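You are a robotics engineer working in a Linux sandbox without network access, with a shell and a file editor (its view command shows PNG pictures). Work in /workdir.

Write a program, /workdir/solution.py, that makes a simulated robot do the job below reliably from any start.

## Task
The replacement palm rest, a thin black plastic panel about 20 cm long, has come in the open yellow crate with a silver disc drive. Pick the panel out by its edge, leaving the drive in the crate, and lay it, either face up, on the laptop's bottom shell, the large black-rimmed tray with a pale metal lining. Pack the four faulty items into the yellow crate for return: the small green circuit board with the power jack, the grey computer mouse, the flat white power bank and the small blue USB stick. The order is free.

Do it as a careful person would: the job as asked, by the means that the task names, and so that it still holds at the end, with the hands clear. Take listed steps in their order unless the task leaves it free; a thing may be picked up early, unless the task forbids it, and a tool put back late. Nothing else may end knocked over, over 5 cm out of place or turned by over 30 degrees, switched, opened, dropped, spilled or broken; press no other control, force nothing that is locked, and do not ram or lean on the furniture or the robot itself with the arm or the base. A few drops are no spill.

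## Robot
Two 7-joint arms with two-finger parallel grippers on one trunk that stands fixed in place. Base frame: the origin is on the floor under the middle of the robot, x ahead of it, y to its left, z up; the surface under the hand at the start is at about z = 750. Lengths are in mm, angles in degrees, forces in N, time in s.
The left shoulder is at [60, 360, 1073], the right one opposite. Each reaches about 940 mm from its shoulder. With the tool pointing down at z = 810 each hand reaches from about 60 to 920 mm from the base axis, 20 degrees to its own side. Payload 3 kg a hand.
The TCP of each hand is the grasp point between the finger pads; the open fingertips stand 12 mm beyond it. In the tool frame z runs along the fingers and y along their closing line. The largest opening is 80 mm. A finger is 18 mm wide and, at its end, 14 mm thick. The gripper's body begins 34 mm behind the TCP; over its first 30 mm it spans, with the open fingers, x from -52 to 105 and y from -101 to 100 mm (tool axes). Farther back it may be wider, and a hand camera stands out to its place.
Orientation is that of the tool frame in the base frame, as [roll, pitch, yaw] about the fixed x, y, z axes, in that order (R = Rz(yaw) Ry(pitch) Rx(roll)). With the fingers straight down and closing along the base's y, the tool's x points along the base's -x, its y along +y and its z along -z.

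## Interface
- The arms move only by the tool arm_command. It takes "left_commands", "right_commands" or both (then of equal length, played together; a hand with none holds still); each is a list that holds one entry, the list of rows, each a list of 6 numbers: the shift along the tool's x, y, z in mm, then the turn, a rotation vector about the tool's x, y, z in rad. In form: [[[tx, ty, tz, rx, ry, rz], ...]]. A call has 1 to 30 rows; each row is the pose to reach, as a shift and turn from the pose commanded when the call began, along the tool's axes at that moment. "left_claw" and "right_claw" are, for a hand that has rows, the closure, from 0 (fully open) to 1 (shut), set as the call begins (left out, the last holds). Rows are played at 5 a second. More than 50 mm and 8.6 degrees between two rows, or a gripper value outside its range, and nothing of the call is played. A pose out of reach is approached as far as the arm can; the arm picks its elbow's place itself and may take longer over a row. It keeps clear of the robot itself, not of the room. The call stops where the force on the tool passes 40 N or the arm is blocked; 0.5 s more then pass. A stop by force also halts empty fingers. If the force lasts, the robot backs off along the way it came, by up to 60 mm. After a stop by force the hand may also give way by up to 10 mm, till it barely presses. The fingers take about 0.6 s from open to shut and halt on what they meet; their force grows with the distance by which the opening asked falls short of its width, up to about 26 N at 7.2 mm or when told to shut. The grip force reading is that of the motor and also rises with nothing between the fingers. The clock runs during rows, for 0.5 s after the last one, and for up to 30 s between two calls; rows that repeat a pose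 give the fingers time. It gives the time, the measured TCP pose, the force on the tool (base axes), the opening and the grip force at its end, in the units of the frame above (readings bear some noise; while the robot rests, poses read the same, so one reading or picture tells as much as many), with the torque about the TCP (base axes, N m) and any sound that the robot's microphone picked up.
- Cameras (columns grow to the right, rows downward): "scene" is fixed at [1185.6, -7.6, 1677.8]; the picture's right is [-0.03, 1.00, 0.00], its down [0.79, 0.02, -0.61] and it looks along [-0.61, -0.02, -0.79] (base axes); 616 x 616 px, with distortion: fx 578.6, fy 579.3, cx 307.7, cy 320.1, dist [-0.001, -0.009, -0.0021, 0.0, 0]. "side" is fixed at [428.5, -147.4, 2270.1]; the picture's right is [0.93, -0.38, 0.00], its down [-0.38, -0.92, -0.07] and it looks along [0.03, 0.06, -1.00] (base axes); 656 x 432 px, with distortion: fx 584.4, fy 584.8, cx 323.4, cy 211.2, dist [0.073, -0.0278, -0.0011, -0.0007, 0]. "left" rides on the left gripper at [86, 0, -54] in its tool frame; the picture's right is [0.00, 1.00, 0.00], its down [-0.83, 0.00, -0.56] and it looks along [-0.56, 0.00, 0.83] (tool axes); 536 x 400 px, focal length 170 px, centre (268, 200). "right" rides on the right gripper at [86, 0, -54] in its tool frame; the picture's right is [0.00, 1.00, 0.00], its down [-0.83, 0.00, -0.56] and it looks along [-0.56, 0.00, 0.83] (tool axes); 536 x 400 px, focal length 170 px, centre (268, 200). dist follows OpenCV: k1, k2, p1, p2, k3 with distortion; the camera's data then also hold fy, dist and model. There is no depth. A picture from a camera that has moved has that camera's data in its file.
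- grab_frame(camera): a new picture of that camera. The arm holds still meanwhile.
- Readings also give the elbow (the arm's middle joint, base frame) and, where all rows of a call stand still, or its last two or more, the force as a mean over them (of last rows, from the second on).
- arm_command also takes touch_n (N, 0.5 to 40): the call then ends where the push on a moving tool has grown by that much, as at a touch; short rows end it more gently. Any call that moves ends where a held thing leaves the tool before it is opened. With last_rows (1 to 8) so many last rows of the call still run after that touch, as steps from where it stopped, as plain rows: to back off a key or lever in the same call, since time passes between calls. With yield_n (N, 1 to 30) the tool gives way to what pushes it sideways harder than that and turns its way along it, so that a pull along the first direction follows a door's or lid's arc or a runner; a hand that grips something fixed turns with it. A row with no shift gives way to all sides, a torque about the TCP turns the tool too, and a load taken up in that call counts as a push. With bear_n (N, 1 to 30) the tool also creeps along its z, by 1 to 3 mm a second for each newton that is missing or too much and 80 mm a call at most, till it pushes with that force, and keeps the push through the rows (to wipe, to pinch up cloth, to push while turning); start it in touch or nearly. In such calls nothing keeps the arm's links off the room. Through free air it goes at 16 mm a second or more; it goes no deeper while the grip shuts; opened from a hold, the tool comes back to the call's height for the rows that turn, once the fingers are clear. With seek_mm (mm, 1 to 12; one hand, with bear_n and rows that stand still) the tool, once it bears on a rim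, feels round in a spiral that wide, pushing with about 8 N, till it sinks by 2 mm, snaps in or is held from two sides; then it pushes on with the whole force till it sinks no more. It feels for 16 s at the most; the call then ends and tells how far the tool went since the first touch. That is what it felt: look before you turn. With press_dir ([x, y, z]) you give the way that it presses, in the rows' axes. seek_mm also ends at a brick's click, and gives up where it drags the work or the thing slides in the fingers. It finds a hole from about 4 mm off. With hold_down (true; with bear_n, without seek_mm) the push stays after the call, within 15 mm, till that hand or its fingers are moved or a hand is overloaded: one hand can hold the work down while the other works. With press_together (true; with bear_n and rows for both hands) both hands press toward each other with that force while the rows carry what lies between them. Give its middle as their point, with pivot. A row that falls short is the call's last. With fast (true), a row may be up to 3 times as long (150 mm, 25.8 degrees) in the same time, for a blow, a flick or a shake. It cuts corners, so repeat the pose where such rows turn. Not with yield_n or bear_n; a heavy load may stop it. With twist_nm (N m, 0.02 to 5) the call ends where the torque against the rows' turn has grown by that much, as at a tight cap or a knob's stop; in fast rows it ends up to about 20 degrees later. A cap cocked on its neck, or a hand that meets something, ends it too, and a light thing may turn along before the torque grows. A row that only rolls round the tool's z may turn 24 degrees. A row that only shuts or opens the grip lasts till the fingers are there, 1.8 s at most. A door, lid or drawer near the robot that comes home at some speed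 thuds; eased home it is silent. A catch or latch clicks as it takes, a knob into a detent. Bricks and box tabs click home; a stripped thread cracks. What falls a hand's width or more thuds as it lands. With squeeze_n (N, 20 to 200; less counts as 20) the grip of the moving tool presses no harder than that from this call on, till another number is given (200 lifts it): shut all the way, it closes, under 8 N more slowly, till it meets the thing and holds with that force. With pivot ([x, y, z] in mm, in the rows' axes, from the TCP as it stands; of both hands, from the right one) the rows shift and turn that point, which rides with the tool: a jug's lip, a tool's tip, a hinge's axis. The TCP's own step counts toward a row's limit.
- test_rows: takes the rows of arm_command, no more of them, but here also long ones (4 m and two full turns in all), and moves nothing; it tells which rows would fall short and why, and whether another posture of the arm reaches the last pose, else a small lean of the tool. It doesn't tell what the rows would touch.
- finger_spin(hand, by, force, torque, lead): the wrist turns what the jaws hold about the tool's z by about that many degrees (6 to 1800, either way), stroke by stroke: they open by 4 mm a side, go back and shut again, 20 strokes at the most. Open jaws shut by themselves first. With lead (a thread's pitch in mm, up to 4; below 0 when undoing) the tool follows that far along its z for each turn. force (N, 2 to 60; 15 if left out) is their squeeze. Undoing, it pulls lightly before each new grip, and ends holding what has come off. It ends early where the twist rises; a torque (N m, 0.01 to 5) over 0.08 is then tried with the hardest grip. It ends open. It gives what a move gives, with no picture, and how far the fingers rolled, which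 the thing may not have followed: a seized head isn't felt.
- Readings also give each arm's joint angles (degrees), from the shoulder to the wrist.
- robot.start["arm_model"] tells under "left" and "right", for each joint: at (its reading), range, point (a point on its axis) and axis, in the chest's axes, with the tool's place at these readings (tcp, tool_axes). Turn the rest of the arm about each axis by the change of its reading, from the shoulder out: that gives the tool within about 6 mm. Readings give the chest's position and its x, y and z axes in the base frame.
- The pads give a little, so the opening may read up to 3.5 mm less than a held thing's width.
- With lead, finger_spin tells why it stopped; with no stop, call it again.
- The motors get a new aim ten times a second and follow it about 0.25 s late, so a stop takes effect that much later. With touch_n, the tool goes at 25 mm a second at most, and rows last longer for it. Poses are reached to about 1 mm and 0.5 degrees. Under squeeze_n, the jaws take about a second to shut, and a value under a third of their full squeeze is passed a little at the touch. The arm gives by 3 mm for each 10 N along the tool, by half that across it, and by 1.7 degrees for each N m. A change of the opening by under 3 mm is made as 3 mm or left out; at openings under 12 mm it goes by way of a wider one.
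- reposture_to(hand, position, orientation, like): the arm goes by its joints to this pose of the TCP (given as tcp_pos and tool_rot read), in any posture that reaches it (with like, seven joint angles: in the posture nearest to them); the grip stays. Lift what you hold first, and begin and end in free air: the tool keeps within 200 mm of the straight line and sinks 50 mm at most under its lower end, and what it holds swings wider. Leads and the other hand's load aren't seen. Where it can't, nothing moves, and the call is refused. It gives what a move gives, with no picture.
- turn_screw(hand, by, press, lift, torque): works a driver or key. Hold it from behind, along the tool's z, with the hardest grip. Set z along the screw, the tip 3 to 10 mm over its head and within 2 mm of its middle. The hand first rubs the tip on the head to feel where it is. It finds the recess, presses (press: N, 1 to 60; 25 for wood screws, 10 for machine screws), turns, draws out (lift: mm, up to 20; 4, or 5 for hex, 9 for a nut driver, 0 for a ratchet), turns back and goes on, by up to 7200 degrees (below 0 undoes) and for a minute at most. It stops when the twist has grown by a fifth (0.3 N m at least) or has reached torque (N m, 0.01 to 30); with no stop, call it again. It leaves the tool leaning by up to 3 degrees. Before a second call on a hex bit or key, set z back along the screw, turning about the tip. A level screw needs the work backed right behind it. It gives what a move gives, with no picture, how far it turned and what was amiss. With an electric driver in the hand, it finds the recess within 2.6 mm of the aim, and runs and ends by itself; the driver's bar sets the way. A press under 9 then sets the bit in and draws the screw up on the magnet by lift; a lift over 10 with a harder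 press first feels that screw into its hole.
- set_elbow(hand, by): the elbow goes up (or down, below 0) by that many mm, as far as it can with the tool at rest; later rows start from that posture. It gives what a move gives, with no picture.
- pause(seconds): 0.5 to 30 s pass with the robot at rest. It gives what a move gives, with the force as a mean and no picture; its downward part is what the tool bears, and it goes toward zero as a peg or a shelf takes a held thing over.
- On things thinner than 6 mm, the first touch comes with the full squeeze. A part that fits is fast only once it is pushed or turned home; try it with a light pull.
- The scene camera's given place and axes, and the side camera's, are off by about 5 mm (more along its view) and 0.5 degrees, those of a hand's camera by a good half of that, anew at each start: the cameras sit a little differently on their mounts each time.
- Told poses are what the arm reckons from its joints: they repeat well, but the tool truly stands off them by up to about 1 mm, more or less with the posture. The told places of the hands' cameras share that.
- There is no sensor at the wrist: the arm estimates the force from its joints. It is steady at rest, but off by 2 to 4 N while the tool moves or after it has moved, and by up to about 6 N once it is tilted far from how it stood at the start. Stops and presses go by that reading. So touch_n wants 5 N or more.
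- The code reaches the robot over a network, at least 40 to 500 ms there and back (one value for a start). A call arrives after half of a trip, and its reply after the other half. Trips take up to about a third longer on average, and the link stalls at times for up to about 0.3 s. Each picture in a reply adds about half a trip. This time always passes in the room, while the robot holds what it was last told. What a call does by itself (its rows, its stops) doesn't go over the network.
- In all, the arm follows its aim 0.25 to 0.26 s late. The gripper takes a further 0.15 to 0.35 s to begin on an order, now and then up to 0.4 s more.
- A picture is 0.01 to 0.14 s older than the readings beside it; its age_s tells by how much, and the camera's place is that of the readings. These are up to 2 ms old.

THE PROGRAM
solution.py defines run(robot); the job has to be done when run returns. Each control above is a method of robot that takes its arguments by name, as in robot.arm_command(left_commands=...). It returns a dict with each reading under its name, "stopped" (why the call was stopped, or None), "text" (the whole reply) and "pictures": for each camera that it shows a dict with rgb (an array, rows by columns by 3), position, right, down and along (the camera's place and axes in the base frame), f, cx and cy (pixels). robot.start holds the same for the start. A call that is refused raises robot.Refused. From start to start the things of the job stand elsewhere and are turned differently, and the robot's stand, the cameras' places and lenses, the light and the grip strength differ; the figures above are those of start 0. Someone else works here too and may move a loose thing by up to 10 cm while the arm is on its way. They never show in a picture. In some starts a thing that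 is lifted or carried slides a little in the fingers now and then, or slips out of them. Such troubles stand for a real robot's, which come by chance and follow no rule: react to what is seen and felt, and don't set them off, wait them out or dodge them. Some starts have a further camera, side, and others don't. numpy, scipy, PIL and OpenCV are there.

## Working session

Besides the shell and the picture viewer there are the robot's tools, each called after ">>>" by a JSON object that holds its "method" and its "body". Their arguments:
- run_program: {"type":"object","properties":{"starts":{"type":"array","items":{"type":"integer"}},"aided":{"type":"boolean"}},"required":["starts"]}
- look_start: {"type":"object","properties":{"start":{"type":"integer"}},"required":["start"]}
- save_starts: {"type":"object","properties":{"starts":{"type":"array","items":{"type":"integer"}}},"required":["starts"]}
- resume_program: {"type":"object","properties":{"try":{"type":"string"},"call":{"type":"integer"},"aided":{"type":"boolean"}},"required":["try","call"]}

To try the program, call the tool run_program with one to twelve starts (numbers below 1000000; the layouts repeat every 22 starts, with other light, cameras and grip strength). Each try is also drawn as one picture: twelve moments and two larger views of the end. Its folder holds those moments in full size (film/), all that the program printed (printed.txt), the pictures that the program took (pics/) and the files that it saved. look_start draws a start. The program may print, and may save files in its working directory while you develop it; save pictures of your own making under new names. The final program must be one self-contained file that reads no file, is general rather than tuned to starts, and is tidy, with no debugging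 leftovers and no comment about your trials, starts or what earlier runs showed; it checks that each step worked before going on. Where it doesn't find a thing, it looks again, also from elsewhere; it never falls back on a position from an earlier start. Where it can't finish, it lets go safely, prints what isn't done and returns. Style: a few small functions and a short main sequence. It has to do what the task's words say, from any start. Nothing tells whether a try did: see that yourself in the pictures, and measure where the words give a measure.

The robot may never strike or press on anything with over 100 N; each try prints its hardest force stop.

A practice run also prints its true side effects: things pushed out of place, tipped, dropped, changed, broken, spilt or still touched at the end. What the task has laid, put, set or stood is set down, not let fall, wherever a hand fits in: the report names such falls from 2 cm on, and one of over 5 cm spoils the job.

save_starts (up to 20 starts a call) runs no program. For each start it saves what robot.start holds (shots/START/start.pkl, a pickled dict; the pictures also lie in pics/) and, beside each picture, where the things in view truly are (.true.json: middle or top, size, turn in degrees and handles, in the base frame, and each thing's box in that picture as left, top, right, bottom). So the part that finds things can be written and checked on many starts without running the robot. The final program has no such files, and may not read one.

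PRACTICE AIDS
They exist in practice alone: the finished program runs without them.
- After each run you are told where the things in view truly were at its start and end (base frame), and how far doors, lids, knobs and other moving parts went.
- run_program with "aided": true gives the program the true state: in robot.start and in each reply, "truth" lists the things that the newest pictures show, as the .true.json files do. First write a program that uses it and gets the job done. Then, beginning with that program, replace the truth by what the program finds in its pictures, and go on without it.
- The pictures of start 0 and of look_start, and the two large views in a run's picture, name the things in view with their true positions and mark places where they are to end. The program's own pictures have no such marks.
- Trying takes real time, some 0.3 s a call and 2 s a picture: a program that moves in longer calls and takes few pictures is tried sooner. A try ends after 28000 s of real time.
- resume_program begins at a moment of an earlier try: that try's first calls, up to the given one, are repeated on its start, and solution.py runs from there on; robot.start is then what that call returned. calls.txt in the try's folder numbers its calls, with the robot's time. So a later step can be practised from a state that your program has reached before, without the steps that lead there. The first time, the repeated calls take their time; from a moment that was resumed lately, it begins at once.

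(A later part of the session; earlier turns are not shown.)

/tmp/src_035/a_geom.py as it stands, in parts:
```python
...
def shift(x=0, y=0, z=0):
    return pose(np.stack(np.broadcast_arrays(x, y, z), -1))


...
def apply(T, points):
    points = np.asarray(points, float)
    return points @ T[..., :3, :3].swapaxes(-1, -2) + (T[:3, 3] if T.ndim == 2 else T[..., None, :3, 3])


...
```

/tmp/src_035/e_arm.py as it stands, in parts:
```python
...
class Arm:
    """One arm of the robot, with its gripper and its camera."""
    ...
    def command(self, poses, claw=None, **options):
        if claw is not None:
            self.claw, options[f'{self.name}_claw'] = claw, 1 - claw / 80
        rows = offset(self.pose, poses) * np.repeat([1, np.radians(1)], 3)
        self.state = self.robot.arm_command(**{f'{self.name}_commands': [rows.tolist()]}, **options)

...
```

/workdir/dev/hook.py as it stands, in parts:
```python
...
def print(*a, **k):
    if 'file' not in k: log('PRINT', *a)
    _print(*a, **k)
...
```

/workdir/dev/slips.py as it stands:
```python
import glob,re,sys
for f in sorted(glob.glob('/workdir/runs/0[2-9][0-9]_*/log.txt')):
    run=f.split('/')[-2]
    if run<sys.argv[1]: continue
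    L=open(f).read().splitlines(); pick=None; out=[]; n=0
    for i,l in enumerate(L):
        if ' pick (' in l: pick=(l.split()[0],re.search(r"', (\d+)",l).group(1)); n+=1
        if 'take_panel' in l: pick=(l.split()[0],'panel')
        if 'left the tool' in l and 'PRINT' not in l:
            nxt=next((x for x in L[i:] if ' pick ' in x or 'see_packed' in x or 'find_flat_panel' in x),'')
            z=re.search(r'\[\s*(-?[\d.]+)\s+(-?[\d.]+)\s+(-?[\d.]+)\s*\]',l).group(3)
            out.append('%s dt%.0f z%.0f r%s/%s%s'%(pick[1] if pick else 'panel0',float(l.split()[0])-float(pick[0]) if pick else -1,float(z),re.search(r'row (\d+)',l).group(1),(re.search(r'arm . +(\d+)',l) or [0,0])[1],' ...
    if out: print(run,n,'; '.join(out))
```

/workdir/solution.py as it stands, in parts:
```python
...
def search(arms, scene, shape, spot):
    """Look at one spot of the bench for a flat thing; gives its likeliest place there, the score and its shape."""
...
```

```bash
cd /workdir; dev/lg 035_start187 | tail -48; python dev/slips.py 027
```

```text
 476.9 604 #213 PRINT Setback: the left arm was stopped: row 20 (left hand): the held thing left the tool; the commanded pose is now the measured one
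 477.4 604 #214 truth moved computer mouse [396, -106, 796] -> [408, -85, 776] -175.0 13
 477.4 604 #214 arm l 6 [325.3 -64.9 927.3] [-180. -0. 91.] w 41.9 F [-0.1, -0.8, -1.4] q [ 7 7 50 136 -9 40 -25] row 1 (left hand): the held thing left the tool; the commanded pose is now t
 479.6 607 #215 arm l 6 [325.3 -64.9 927.3] [-180. -0. 91.] w 79.9 F [-0.1, -0.7, -1.4] q [ 7 7 50 136 -9 40 -25] 
 482.0 609 #216 arm l 9 [ 325.1 -64.9 1240. ] [180. 0. 91.] w 79.9 F [0.2, -0.3, -1.9] q [ 8 -15 43 106 10 86 -40] 
 487.1 614 #217 arm l 19 [ 330.6 568.9 1241.4] [180. 0. 180.] w 79.9 F [-1.3, 1.3, -0.4] q [-26 -39 -8 129 -5 89 -32] 
 489.7 616 #218 arm r 10 [ 361.1 -329.6 989.6] [-180. -28. 180.] w 79.7 F [1.1, -1.9, 0.8] q [ 36 -22 -31 149 -7 78 13] 
 489.7 617 #219 find_shape ('mouse', ([ 538.9, -272.3, 750. , 117. ]), 0.02, ([408, -85, 776], -175, 13), 'pic', 49)
 489.7 617 #219 find_shape ('mouse', ([ 528.5, -295.6, 750. , 125. ]), 0.03, ([408, -85, 776], -175, 13), 'pic', 49)
 492.4 621 #220 arm r 4 [ 408.6 -449.9 990. ] [180. -20. 180.] w 79.7 F [1.3, -1.1, 0.1] q [ 30 -19 -41 144 -16 72 0] 
 492.4 621 #221 find_shape ('mouse', ([ 624.4, -391.1, 750. , 35. ]), 0.01, ([408, -85, 776], -175, 13), 'pic', 50)
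 492.4 622 #221 find_shape ('mouse', ([ 605.4, -403.7, 750. , 24. ]), 0.01, ([408, -85, 776], -175, 13), 'pic', 50)
 496.1 625 #222 arm r 9 [ 408.5 -151. 990.5] [180. -20. 180.] w 79.7 F [1.8, -0.1, -0.5] q [ 48 -8 -21 138 7 68 24] 
 496.1 626 #223 find_shape ('mouse', ([ 626., -160., 750., -2.]), 0.01, ([408, -85, 776], -175, 13), 'pic', 51)
 496.1 626 #223 find_shape ('mouse', ([ 621.8, -162.7, 750. , 1. ]), 0.03, ([408, -85, 776], -175, 13), 'pic', 51)
 499.6 629 #224 arm r 12 [ 668.8 -449.6 991.1] [180. -20. 180.] w 79.7 F [0.3, -0.8, -0.5] q [ 20 33 -35 88 14 85 -17] 
 499.6 630 #225 find_shape ('mouse', ([ 549.2, -273.7, 750. , 106. ]), 0.01, ([408, -85, 776], -175, 13), 'pic', 52)
 499.6 630 #225 find_shape ('mouse', ([ 560.9, -382.9, 750. , 100. ]), 0.01, ([408, -85, 776], -175, 13), 'pic', 52)
 502.6 633 #226 arm r 9 [ 667.4 -149.8 988.2] [-180. -20. -180.] w 79.7 F [0.9, -0.5, 0.7] q [ 36 36 -26 80 19 87 8] 
 502.6 634 #227 find_shape ('mouse', ([ 658., -148., 750., 0.]), 0.02, ([408, -85, 776], -175, 13), 'pic', 53)
 502.6 634 #227 find_shape ('mouse', ([ 645.1, -162.9, 750. , 3. ]), 0.04, ([408, -85, 776], -175, 13), 'pic', 53)
 505.4 637 #228 arm r 8 [ 604.6 -171. 1240.2] [-180. -20. -180.] w 79.7 F [1, -1.9, 0] q [ 37 22 -28 64 14 116 13] 
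 508.8 640 #229 arm r 14 [ 329.9 -570.5 1239.6] [ 180. -0. -180.] w 79.7 F [0.3, -0.1, -0.5] q [ 24 -54 -36 127 -29 100 -5] 
 513.1 646 #230 arm l 15 [408.7 152.1 990.7] [-180. -20. 180.] w 79.9 F [0.3, -0.8, 0.1] q [ -9 -10 35 138 15 69 17] 
 513.1 646 #231 find_shape ('mouse', ([618., 102., 750., 115.]), 0.13, ([408, -85, 776], -175, 13), 'pic', 54)
 513.1 647 #231 find_shape ('mouse', ([609.1, 98.5, 750. , 92. ]), 0.26, ([408, -85, 776], -175, 13), 'pic', 54)
 515.4 648 #232 arm l 6 [597.7 98.7 989.6] [ 180. -20. -180.] w 79.9 F [0.8, 1.4, -0.4] q [-5 28 34 95 -6 79 30] 
 515.4 649 #233 find_shape ('mouse', ([659.1, 13.4, 750. , 165. ]), 0.14, ([408, -85, 776], -175, 13), 'pic', 55)
 515.4 649 #233 find_shape ('mouse', ([659.3, 27.1, 750. , 169. ]), 0.22, ([408, -85, 776], -175, 13), 'pic', 55)
 517.9 651 #234 arm l 3 [668.1 149.2 990.3] [ 180. -20. -180.] w 79.9 F [-1.4, -1.5, -0.5] q [ -5 37 30 80 -10 86 26] 
 517.9 652 #235 find_shape ('mouse', ([658.1, 119.6, 750. , 168. ]), 0.05, ([408, -85, 776], -175, 13), 'pic', 56)
 517.9 652 #235 find_shape ('mouse', ([658., 136., 750., 0.]), 0.06, ([408, -85, 776], -175, 13), 'pic', 56)
 521.5 655 #236 arm l 12 [408.7 450.7 991.2] [-180. -20. 180.] w 79.9 F [0, -0.9, 0.3] q [-33 -16 20 145 0 70 -15] 
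 521.5 655 #237 find_shape ('mouse', ([532.5, 361.7, 750. , 55. ]), 0.02, ([408, -85, 776], -175, 13), 'pic', 57)
 521.5 656 #237 find_shape ('mouse', ([500., 319., 750., 93.]), 0.05, ([408, -85, 776], -175, 13), 'pic', 57)
 524.3 658 #238 arm l 8 [667.9 449.6 989. ] [ 180. -20. -180.] w 79.9 F [-0.1, -0.1, -0.3] q [-24 30 20 88 -12 85 -1] 
 524.3 660 #239 find_shape ('mouse', ([576.5, 359.1, 750. , 67. ]), 0.01, ([408, -85, 776], -175, 13), 'pic', 58)
 524.3 660 #239 find_shape ('mouse', ([559., 359., 750., 93.]), 0.01, ([408, -85, 776], -175, 13), 'pic', 58)
 529.4 664 #240 arm l 19 [311.5 -75.8 988.5] [-180. -26. 180.] w 79.9 F [1.1, -0.7, -0.2] q [ 3 10 52 122 14 67 48] 
 529.4 665 #241 find_shape ('mouse', ([407.4, -84. , 754. , -89.3]), 0.36, ([408, -85, 776], -175, 13), 'pic', 59)
 529.4 665 #241 find_shape ('mouse', ([391.2, -70.2, 754. , -88.3]), 0.39, ([408, -85, 776], -175, 13), 'pic', 59)
 529.4 665 #241 find_shape ('mouse', ([387.4, -87.2, 770. , -89.3]), 0.29, ([408, -85, 776], -175, 13), 'pic', 59)
 529.4 665 #241 find_shape ('mouse', ([384.2, -72.3, 770. , -89.3]), 0.36, ([408, -85, 776], -175, 13), 'pic', 59)
 529.4 665 #241 find_shape ('mouse', ([381.3, -88.3, 790. , 83.7]), 0.27, ([408, -85, 776], -175, 13), 'pic', 59)
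 529.4 665 #241 find_shape ('mouse', ([369.3, -67.4, 790. , -79.3]), 0.3, ([408, -85, 776], -175, 13), 'pic', 59)
 529.4 665 #241 see_packed ('mouse', True)
 532.4 669 #242 arm l 8 [ 311.1 -76. 1240.5] [-180. -26. 180.] w 79.9 F [1.5, 0.8, -1.3] q [ 2 -1 49 94 21 102 52] 
 536.7 672 #243 arm l 19 [ 332. 570.3 1242.3] [180. -0. 180.] w 79.9 F [-1.6, -0.8, -1.5] q [-13 -40 -16 129 -11 90 -26] 
027_start67 5 40 dt2 z821 r5/15
028_start82 7 68 dt3 z925 r10/20; 68 dt2 z885 r5/19; 60 dt3 z832 r11/15
028_start83 8 40 dt2 z910 r5/19; 40 dt11 z794 r18/18 INCRATE; 68 dt2 z827 r6/15; 68 dt2 z830 r8/15; 68 dt2 z825 r4/15
028_start85 14 60 dt19 z800 r16/16; 60 dt3 z847 r11/15; 60 dt2 z859 r5/19; 60 dt1 z851 r4/19; 60 dt2 z854 r5/19; 60 dt18 z800 r23/23
029_start100 5 60 dt3 z895 r13/15
030_start74 5 18 dt3 z915 r14/22
030_start75 5 68 dt2 z826 r4/16
031_start112 5 60 dt2 z881 r5/19
031_start116 6 panel dt8 z888 r5/7; 18 dt2 z916 r6/19; 18 dt2 z915 r7/19
031_start120 6 68 dt1 z870 r4/17; 60 dt3 z837 r12/15
031_start126 7 68 dt2 z918 r9/20; 60 dt3 z876 r13/15
032_start138 5 18 dt8 z862 r10/19 INCRATE; 40 dt8 z859 r9/17 INCRATE; 60 dt3 z888 r10/20
032_start141 4 panel dt7 z936 r5/5
032_start144 7 40 dt3 z916 r13/18; 68 dt2 z824 r4/15; 68 dt3 z833 r12/15
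032_start148 5 68 dt1 z849 r5/20
032_start153 7 panel dt4 z1074 r1/6; 68 dt1 z827 r5/16; 68 dt1 z825 r4/16; 68 dt6 z942 r7/15
033_start138 9 18 dt2 z916 r7/19; 68 dt2 z828 r6/16; 68 dt4 z859 r15/15; 68 dt2 z913 r9/20; 68 dt2 z910 r6/18
033_start154 5 68 dt2 z868 r7/15
033_start155 5 68 dt1 z826 r4/15
033_start156 4 18 dt9 z816 r13/16 INCRATE
034_start167 7 68 dt4 z942 r15/15; 68 dt2 z893 r5/19; 60 dt2 z823 r9/15
034_start169 5 18 dt12 z866 r9/19 INCRATE; 68 dt7 z953 r8/15
034_start172 4 panel dt6 z945 r5/5
034_start175 5 68 dt8 z950 r15/15 INCRATE; 60 dt2 z889 r6/19
035_start169 6 68 dt2 z826 r5/16; 60 dt2 z880 r4/17
035_start176 6 68 dt2 z851 r5/19; 60 dt2 z822 r5/15
035_start184 6 68 dt2 z829 r7/15; 68 dt4 z878 r15/15
035_start187 7 18 dt9 z809 r16/17 INCRATE; 68 dt1 z829 r4/24; 60 dt1 z836 r5/20; 60 dt2 z863 r7/20; 60 dt5 z927 r20/20 INCRATE; 60 dt5 z927 r1/6 INCRATE
```

```bash
cd /workdir; cat dev/slides.py; python dev/slides.py 027 2>&1 | tail -60; ls runs/035_start187 runs/035_start187/film | head -30; sed -n 205,216p runs/035_start187/calls.txt | cut -c1-200
```

```text
import glob,re,sys,numpy as np
for f in sorted(glob.glob('/workdir/runs/0[2-9][0-9]_*/log.txt')):
    run=f.split('/')[-2]
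    if run<sys.argv[1]: continue
    L=open(f).read().splitlines(); last=None; out=[]
    slip=any('left the tool' in l for l in L)
    for i,l in enumerate(L):
        m=re.search(r'INHAND (.*?) \[(.*?)\] tilt (\d+)',l)
        if not m: continue
        v=np.array(m.group(2).split(),float); first=i+1<len(L) and ' pick (' in L[i+1]
        if not first and last and last[0]==m.group(1) and 'palm' not in m.group(1) and 'TOUCH' not in L[i-1] and 'as was asked' not in L[i-1] and np.abs(v).max()<60:
            z=re.search(r'\[\s*(-?[\d.]+)\s+(-?[\d.]+)\s+(-?[\d.]+)\s*\]',L[i-1]).group(3)
            out.append('%s %s z%.0f'%(m.group(1)[-5:],(v-last[1]).round().astype(int),float(z)))
        last=(m.group(1),v)
    if out: print(run,'S' if slip else '-','; '.join(out))
027_start67 S  bank [1 0 4] z964
027_start76 -  bank [-1  0 -3] z795
028_start82 S board [-1  0  3] z914;  bank [ 0  0 -3] z789
028_start83 S stick [-2  1  2] z924
028_start85 S  bank [-1  0  3] z1077; mouse [ 2 -2  2] z924; mouse [-4  0  0] z920; mouse [-2  0  3] z919
028_start86 - stick [  1   0 -14] z794
029_start100 S board [-6  0 12] z918; board [ 4  0 -4] z795;  bank [-1  0  3] z875
029_start107 - mouse [ 0  0 -3] z803
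029_start75 -  bank [-1  0  5] z942
029_start80 -  bank [0 0 6] z808
030_start72 - board [  5  -1 -15] z804
030_start74 S stick [ 2  0 -2] z797; board [-2 -1  2] z928;  bank [ 0 -1  2] z937
030_start75 S stick [0 0 3] z794
031_start120 S stick [-2  1  2] z934; board [0 0 3] z912
031_start126 S  bank [0 0 3] z1077
032_start137 - mouse [-2 -1  0] z914
032_start140 - board [0 0 3] z924
033_start138 S  bank [ 2  0 -1] z959
033_start155 S stick [-2 -1  2] z934;  bank [-2  0  3] z896
033_start156 S board [-1 -1  3] z798
033_start157 -  bank [ 0 -1  5] z818
034_start165 - board [-1  0  2] z798
034_start168 -  bank [-1  0  3] z860
034_start169 S board [ 0 -2  2] z926;  bank [-2  0  2] z850
034_start170 -  bank [-1  0 -3] z789
034_start175 S board [-1  0  4] z804
035_start169 S  bank [-1  0  2] z942
035_start176 S mouse [3 0 0] z898; mouse [2 0 1] z914
035_start186 -  bank [ 0  1 -3] z795
035_start187 S  bank [1 0 3] z870;  bank [ 0  0 -3] z796
runs/035_start187:
calls.txt
film
film.png
log.txt
pics
printed.txt
solution.py

runs/035_start187/film:
00_0s.png
01_23s.png
02_53s.png
03_92s.png
04_119s.png
05_149s.png
06_177s.png
07_227s.png
08_287s.png
09_355s.png
10_446s.png
11_537s.png
205 455.2 s reposture_to
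206 456.2 s arm_command
207 460.3 s arm_command
208 464.2 s arm_command
209 466.2 s arm_command
210 466.2 s grab_frame
211 469.8 s arm_command
212 472.0 s arm_command
213 476.9 s arm_command
214 477.4 s arm_command
215 479.6 s arm_command
216 482.0 s arm_command
```

```bash
cd /workdir; grep -n "MOUSE\|BANK\|STICK\|BOARD" src/*.py | cut -c1-220; cat dev/slips2.py
```

```text
src/d_flat.py:22:STICK = Shape('USB stick', 46, 18, 9, 3, 8, 0.47, lambda v: (abs(v.hue - 222) < 20) & (v.sat > 0.18), plug=12)
src/d_flat.py:23:BOARD = Shape('circuit board', 60, 40, 15, 2, 11, 0.35, lambda v: (abs(v.hue - 145) < 35) & (v.sat > 0.18))
src/d_flat.py:24:BANK = Shape('power bank', 140, 68, 16, 9, 12, 0.7, lambda v: (v.sat < 0.07) * np.clip(v.light * 4 - 2.2, 0, 1))
src/d_flat.py:25:MOUSE = Shape('mouse', 110, 60, 38, 28, 16, 0.33, lambda v: (abs(v.hue - 205) < 40) & (abs(v.sat - 0.08) < 0.06) & (abs(v.light - 0.66) < 0.24))
src/d_flat.py:29:ITEMS = (STICK, BOARD, BANK, MOUSE)
src/d_flat.py:30:ON_ITS_SIDE = {STICK: replace(STICK, width=9, height=18, level=14), MOUSE: replace(MOUSE, width=34, height=62, radius=16, level=30)}
src/d_flat.py:44:        faint = 0.002 if shape is BANK else 0.012
import glob,re,sys,numpy as np,collections
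from scipy.spatial.transform import Rotation as R
C=collections.defaultdict(lambda:[0,0])
for f in sorted(glob.glob('/workdir/runs/0[2-9][0-9]_*/log.txt')):
    run=f.split('/')[-2]
    if run<sys.argv[1]: continue
    L=open(f).read().splitlines()
    if not any('left the tool' in l for l in L): continue
    idx=[i for i,l in enumerate(L) if ' pick (' in l]+[len(L)]
    for a,b in zip(idx,idx[1:]):
        w=re.search(r"', (\d+)",L[a]).group(1); v=np.array(re.search(r'\[(.*?)\]',L[a]).group(1).replace(',',' ').split(),float)
        if len(v)<6: continue
        tilt=np.degrees(np.arccos(R.from_rotvec(v[3:],degrees=True).as_matrix()[2,2]))
        s=any('left the tool' in l for l in L[a:b]); k=(w,int(round(tilt/15)*15)); C[k][0]+=s; C[k][1]+=1
for k in sorted(C): print(k,C[k])
```

```bash
cd /workdir; cat > dev/x_hold.py <<'E'

def run(robot):
    arm = Arm(robot, 'left'); arm.claw = 42
    def show(tag):
        o = arm.state; T = arm.pose
        t = [t for t in o.get('truth', []) if t['name'] == 'computer mouse']
        print(tag, round(o['time'], 1), T[:3, 3].round(), 'w', arm.width, 'f', o['left_finger_force'], t and (apply(inv(T), t[0]['centre']).round(1), t[0].get('yaw'), t[0].get('tilt')), (o['stopped'] or '')[:60])
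    show('start')
    base = arm.pose
    for n in range(40):
        z = min(8 * (n + 1), 40); y = 25 * np.sin(n / 2) * (n > 4)
        arm.command(np.array([shift(0, y, z) @ base]))
        show(n)
        if arm.state['stopped']: break
E
./mk src/*.py dev/x_hold.py
```

```text
(no output)
```

>>> {"method": "resume_program", "body": {"try": "035_start187", "call": 212, "aided": true}}

```text
start 187: the program ran to its end; ended at 494 s after 28 calls; force stops 0; side effects: none; picture: runs/036_start187/film.png
truly, at the start (base frame, mm): palm rest middle [311.0, -37.0, 841.0], turned -179.0 degrees; laptop bottom shell middle [681.0, 33.0, 775.0], turned 90.0 degrees; power bank middle [395.0, 302.0, 758.0], turned -87.0 degrees; parts bin middle [326.0, -76.0, 812.0], turned -89.0 degrees; power jack board middle [256.0, 160.0, 757.0], turned 19.0 degrees; computer mouse middle [285.0, -367.0, 769.0], turned -69.0 degrees; usb stick middle [340.0, 164.0, 754.0], turned -71.0 degrees; soldering iron cord middle [682.0, -227.0, 777.0]; tweezers middle [508.0, 306.0, 754.0], turned 90.0 degrees; tweezers leg middle [502.0, 303.0, 754.0], turned to -0.0 degrees (shut 0.0, open 6.0); soldering iron plug middle [565.0, -420.0, 807.0], turned 90.0 degrees; steel parts dish middle [580.0, 350.0, 759.0], turned 86.0 degrees; disc drive middle [317.0, -80.0, 808.0], turned -179.0 degrees; disc drive tray middle [312.0, -86.0, 799.0], slid to 0.0 (shut 0.0, open 95.0); display hinge rail middle [741.0, -165.0, 754.0], turned 177.0 degrees; laptop display middle [696.0, 19.0, 758.0], turned 90.0 degrees
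truly, at the end (base frame, mm): palm rest middle [679.0, 53.0, 785.0], turned 1.0 degrees; laptop bottom shell middle [681.0, 33.0, 775.0], turned 90.0 degrees; power bank middle [326.0, -76.0, 783.0], turned 1.0 degrees; parts bin middle [326.0, -77.0, 812.0], turned -89.0 degrees; power jack board middle [256.0, -41.0, 774.0], turned -82.0 degrees; computer mouse middle [335.0, -330.0, 769.0], turned -77.0 degrees; usb stick middle [235.0, -70.0, 758.0], turned -71.0 degrees; disc drive tray middle [315.0, -82.0, 759.0], slid to 0.0 (shut 0.0, open 95.0); soldering iron plug middle [565.0, -420.0, 807.0], turned 90.0 degrees; disc drive middle [319.0, -72.0, 760.0], turned -179.0 degrees; bench socket switch middle [565.0, -499.0, 789.0], turned to -14.0 degrees (shut -14.0, open 14.0); soldering iron cord middle [682.0, -227.0, 777.0]; display hinge rail middle [741.0, -165.0, 754.0], turned 177.0 degrees; iron rest middle [750.0, -480.0, 777.0], turned 90.0 degrees
truly, parts that move: tweezers leg turns from 0 (shut) to 6 (open) degrees: -0 at the start, -0 to -0 on the way, -0 at the end; disc drive tray slides from 0 (shut) to 95 (open) mm: 0 at the start, 0 to 0 on the way, 0 at the end; bit case lid turns from 0 (shut) to 180 (open) degrees: 180 at the start, 180 to 180 on the way, 180 at the end; fan rotor turns from 0 (shut) to 360 (open) degrees: 0 at the start, 0 to 0 on the way, 0 at the end; bench socket switch turns from -14 (shut) to 14 (open) degrees: -14 at the start, -14 to -14 on the way, -14 at the end; hinge leaf turns from 0 (shut) to 175 (open) degrees: -0 at the start, -0 to -0 on the way, -0 at the end; multimeter dial turns from 0 (shut) to 120 (open) degrees: 0 at the start, 0 to 0 on the way, 0 at the end; board holder jaw slides from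 0 (shut) to 60 (open) mm: -0 at the start, -0 to -0 on the way, -0 at the end
start 472.0 [ 352. -329.  766.] w 57.8 f 27.5 (array([-10. ,  -1.2,  -1.3]), -76.0, 0) 
0 472.7 [ 352. -328.  774.] w 57.8 f 27.4 (array([-9.7, -0.6, -1.1]), -76.0, 0) 
1 473.5 [ 352. -329.  782.] w 57.8 f 28.6 (array([-9.7, -0.8, -1.4]), -76.0, 0) 
2 474.2 [ 353. -330.  790.] w 57.8 f 27.9 (array([-9.9, -0.8, -1.5]), -76.0, 0) 
3 475.0 [ 352. -329.  798.] w 57.8 f 28.2 (array([-9.3,  0. , -1.6]), -76.0, 0) 
4 475.8 [ 352. -329.  805.] w 57.8 f 28.0 (array([-9.9, -0.2, -0.6]), -76.0, 0) 
5 476.5 [ 353. -314.  805.] w 57.8 f 28.0 (array([-9.7, -0.7, -1.1]), -76.0, 0) 
6 477.4 [ 352. -325.  807.] w 57.8 f 27.6 (array([-9.4, -0.4, -1.1]), -76.0, 0) 
7 478.2 [ 353. -338.  805.] w 57.8 f 28.1 (array([-9.3,  0.1, -0.9]), -76.0, 0) 
8 479.0 [ 353. -348.  806.] w 57.8 f 28.0 (array([-9.3, -0.7, -0.9]), -76.0, 0) 
9 479.8 [ 352. -354.  805.] w 57.8 f 28.2 (array([-9.5, -0.6, -1.7]), -76.0, 0) 
10 480.6 [ 352. -354.  805.] w 57.8 f 28.4 (array([-9.4, -0.6, -1. ]), -76.0, 0) 
11 481.5 [ 353. -346.  807.] w 57.8 f 28.5 (array([-9.6, -0.2, -1.4]), -76.0, 0) 
12 482.2 [ 352. -336.  806.] w 57.8 f 28.5 (array([-9.9, -0.5, -1.3]), -76.0, 0) 
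13 483.0 [ 352. -323.  806.] w 57.8 f 27.9 (array([-10. ,  -0.3,  -1.4]), -76.0, 0) 
14 483.7 [ 353. -312.  805.] w 57.8 f 27.9 (array([-10.1,  -0.6,  -1.5]), -76.0, 0) 
15 484.5 [ 353. -306.  806.] w 56.4 f 27.8 (array([-12.5,  -0.2,  -0.5]), -78.0, 3) 
16 485.4 [ 352. -304.  805.] w 56.4 f 27.9 (array([-13.1,  -0.4,  -1. ]), -77.0, 4) 
17 486.2 [ 352. -309.  806.] w 56.4 f 27.6 (array([-12.6,  -0.5,  -0.8]), -77.0, 4) 
18 486.9 [ 353. -318.  806.] w 56.4 f 28.4 (array([-12.5,  -0.1,  -0.3]), -77.0, 4) 
19 487.7 [ 353. -331.  805.] w 56.4 f 28.5 (array([-12.4,  -0.7,  -0.5]), -78.0, 4) 
20 488.4 [ 352. -343.  806.] w 56.4 f 28.1 (array([-12.1,  -0.3,  -0.6]), -77.0, 4) 
21 489.2 [ 352. -352.  806.] w 56.4 f 27.9 (array([-12.5,  -0.6,  -0.9]), -77.0, 4) 
22 489.9 [ 354. -354.  807.] w 56.4 f 27.7 (array([-12.4,  -0.1,  -0.7]), -78.0, 3) 
23 490.7 [ 352. -351.  805.] w 56.4 f 27.7 (array([-12.4,  -0.8,  -0.4]), -77.0, 4) 
24 491.5 [ 353. -342.  806.] w 56.4 f 27.8 (array([-12.6,  -0.3,  -0.9]), -77.0, 4) 
25 492.2 [ 353. -331.  806.] w 56.4 f 27.9 (array([-12.3,  -0.7,  -1.1]), -77.0, 4) 
26 493.0 [ 352. -318.  805.] w 56.4 f 27.9 (array([-12.7,  -0.9,  -0.3]), -77.0, 3) 
27 494.0 [ 353. -309.  806.] w 41.9 f 0.1 (array([-13.4,  16.5,  40.8]), -77.0, 14) stopped in row 1 (left hand): the held thing left the tool;
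```

```bash
cd /workdir; ./mk src/*.py; python - <<'E'
import ast,re
s=open('solution.py').read(); t=ast.parse(s)
names=[]
for n in t.body:
    if isinstance(n,(ast.Import,ast.ImportFrom)): names+=[(a.asname or a.name).split('.')[0] for a in n.names]
    elif isinstance(n,(ast.FunctionDef,ast.ClassDef)):
        names.append(n.name)
        if isinstance(n,ast.ClassDef): names+=[m.name for m in n.body if isinstance(m,ast.FunctionDef) and not m.name.startswith('__')]
    elif isinstance(n,ast.Assign): names+=[x.id for tt in n.targets for x in ast.walk(tt) if isinstance(x,ast.Name)]
print('unused',[n for n in names if len(re.findall(r'\b'+n+r'\b',s))<2])
print('dups',[n for n in set(names) if names.count(n)>1])
print([l for l in s.splitlines() if re.search(r'truth|open\(|pickle|imwrite|\.save|TODO|debug|start \d|layout',l)])
print(len(s.splitlines()), max(map(len,s.splitlines())))
print(sorted(((n.end_lineno-n.lineno+1,n.name) for n in ast.walk(t) if isinstance(n,ast.FunctionDef)),reverse=True)[:8])
E
sed -n 1,140p solution.py
```

```text
unused ['run']
dups ['pose', 'EDGES']
[]
1329 167
[(28, 'stow_paths'), (27, 'pack_paths'), (23, 'panel_routes'), (23, '__init__'), (21, 'survey'), (21, 'strain'), (20, 'take_panel'), (18, 'drag_paths')]
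"""Lay the palm rest on the laptop shell and pack the four faulty items into the crate.

Lengths are in mm and angles in degrees, in the robot's base frame unless stated otherwise.
A pose is a 4 x 4 matrix; the geometry works on single poses and on arrays of them alike.
"""
import contextlib
import functools
import itertools
from dataclasses import dataclass, field, replace

import cv2
import numpy as np
from numpy.linalg import inv, norm
from scipy import ndimage
from scipy.spatial.transform import Rotation

X, Y, Z = np.eye(3)
TABLE = 750.0


class Setback(Exception):
    """A step did not work."""


class NoWay(Setback):
    """Neither arm can do a step as things stand."""


class Slip(Setback):
    """A thing has left the fingers."""


# ---------------------------------------------------------------- geometry

def unit(v):
    return v / norm(v, axis=-1, keepdims=True)


def grid(*axes):
    return np.stack(np.meshgrid(*axes, indexing='ij'), -1).astype(float)


def combinations(*axes):
    """All combinations of the given values, as one array for each of them."""
    return grid(*axes).reshape(-1, len(axes)).T


def turn(axis, angle):
    vectors = np.radians(angle)[..., None] * axis
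    return Rotation.from_rotvec(vectors.reshape(-1, 3)).as_matrix().reshape(*vectors.shape, 3)


def pose(position=(0, 0, 0), axes=np.eye(3)):
    T = np.zeros((*np.broadcast_shapes(np.shape(position)[:-1], np.shape(axes)[:-2]), 4, 4))
    T[..., :3, :3], T[..., :3, 3], T[..., 3, 3] = axes, position, 1
    return T


def shift(x=0, y=0, z=0):
    return pose(np.stack(np.broadcast_arrays(x, y, z), -1))


def spin(axis, angle):
    return pose(axes=turn(axis, angle))


def raised(T, height):
    """The pose moved straight up to that height, unless it is there already."""
    return shift(z=np.maximum(height - T[..., 2, 3], 0)) @ T


def apply(T, points):
    points = np.asarray(points, float)
    return points @ T[..., :3, :3].swapaxes(-1, -2) + (T[:3, 3] if T.ndim == 2 else T[..., None, :3, 3])


def nudge(step):
    """The pose of a shift and a rotation vector, six numbers in mm and degrees."""
    return pose(step[..., :3], turn(step[..., 3:], 1))


def offset(A, B):
    """The shift and rotation vector that lead from A to B, in A's axes."""
    D = inv(A) @ B
    turns = Rotation.from_matrix(D[..., :3, :3].reshape(-1, 3, 3)).as_rotvec(degrees=True)
    return np.concatenate([D[..., :3, 3], turns.reshape(D.shape[:-2] + (3,))], -1)


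def blend(A, B, count):
    """That many even steps from A to B, along a new axis."""
    return A[..., None, :, :] @ nudge(offset(A, B)[..., None, :] * np.arange(1, count + 1)[:, None] / count)


def path_through(keys, step, angle):
    """The poses on the way through the key poses, at most step mm and angle degrees apart."""
    legs = [keys[0][None]]
    for A, B in zip(keys, keys[1:]):
        legs.append(blend(A, B, int(max(norm(offset(A, B).reshape(2, 3), axis=1) / [step, angle])) + 1))
    return np.concatenate(legs)


def block(low, high, frame=np.eye(4)):
    """A solid between two corners in a frame: the pose of its middle, and its half sizes."""
    return frame @ pose(np.add(low, high) / 2), abs(np.subtract(high, low)) / 2


def clearance(poses, parts, solids):
    """For each pose of a body made of blocks along its axes, its least gap to the solids (by separating axes)."""
    middles, halves = np.array([T[:3, 3] for T, _ in parts]), np.array([half for _, half in parts])
    back, least = inv(poses), np.full(poses.shape[:-2], 50.0)
    for T, half in solids:
        beyond = abs(apply(inv(T), poses[..., :3, 3])) - half
        near = norm(beyond.clip(0), axis=-1) < norm(abs(middles) + halves, axis=1).max() + least
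        local = back[near] @ T
        sides = local[:, :3, :3].swapaxes(1, 2)
        crossed = np.cross(np.eye(3)[:, None], sides[:, None]).reshape(-1, 9, 3)
        axes = unit(np.concatenate([0 * sides + np.eye(3), sides, crossed], 1) + 1e-9)
        gaps = abs(axes @ (local[:, :3, 3:] - middles.T)) - abs(axes) @ halves.T - abs(axes @ local[:, :3, :3]) @ half[:, None]
        least[near] = np.minimum(least[near], gaps.max(1).min(1))
    return least

# ---------------------------------------------------------------- pictures

def edge_of(profile):
    """Where a row of brightness values falls most steeply, to a fraction of a pixel."""
    fall = -np.diff(ndimage.gaussian_filter1d(profile, 0.7))
    i = np.argmax(fall[1:-1]) + 1
    return i + 0.5 + 0.5 * (fall[i - 1] - fall[i + 1]) / min(fall[i - 1] - 2 * fall[i] + fall[i + 1], -1e-6)


def camera_mount(pictures):
    """How a hand's camera sits off its told place, from where it shows the open fingers' black pads."""
    grey = np.max([picture['rgb'] for picture in pictures], 0).mean(2)
    inner, top = [], []
    for half in (grey[:, 267::-1], grey[:, 268:]):
        column = 45 + int(edge_of(half[255:266, 45:85].mean(0)))
        top.append(228 + edge_of(half[228:266, column + 8:column + 18].mean(1)))
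        inner.append(45.5 + edge_of(half[round(top[-1]) + 11:round(top[-1]) + 17, 45:85].mean(0)))
    forward = 106 * (1 - 64.2 / np.mean(inner))
    mount = np.array([(inner[0] - inner[1]) * (106 - forward) / 340,
```

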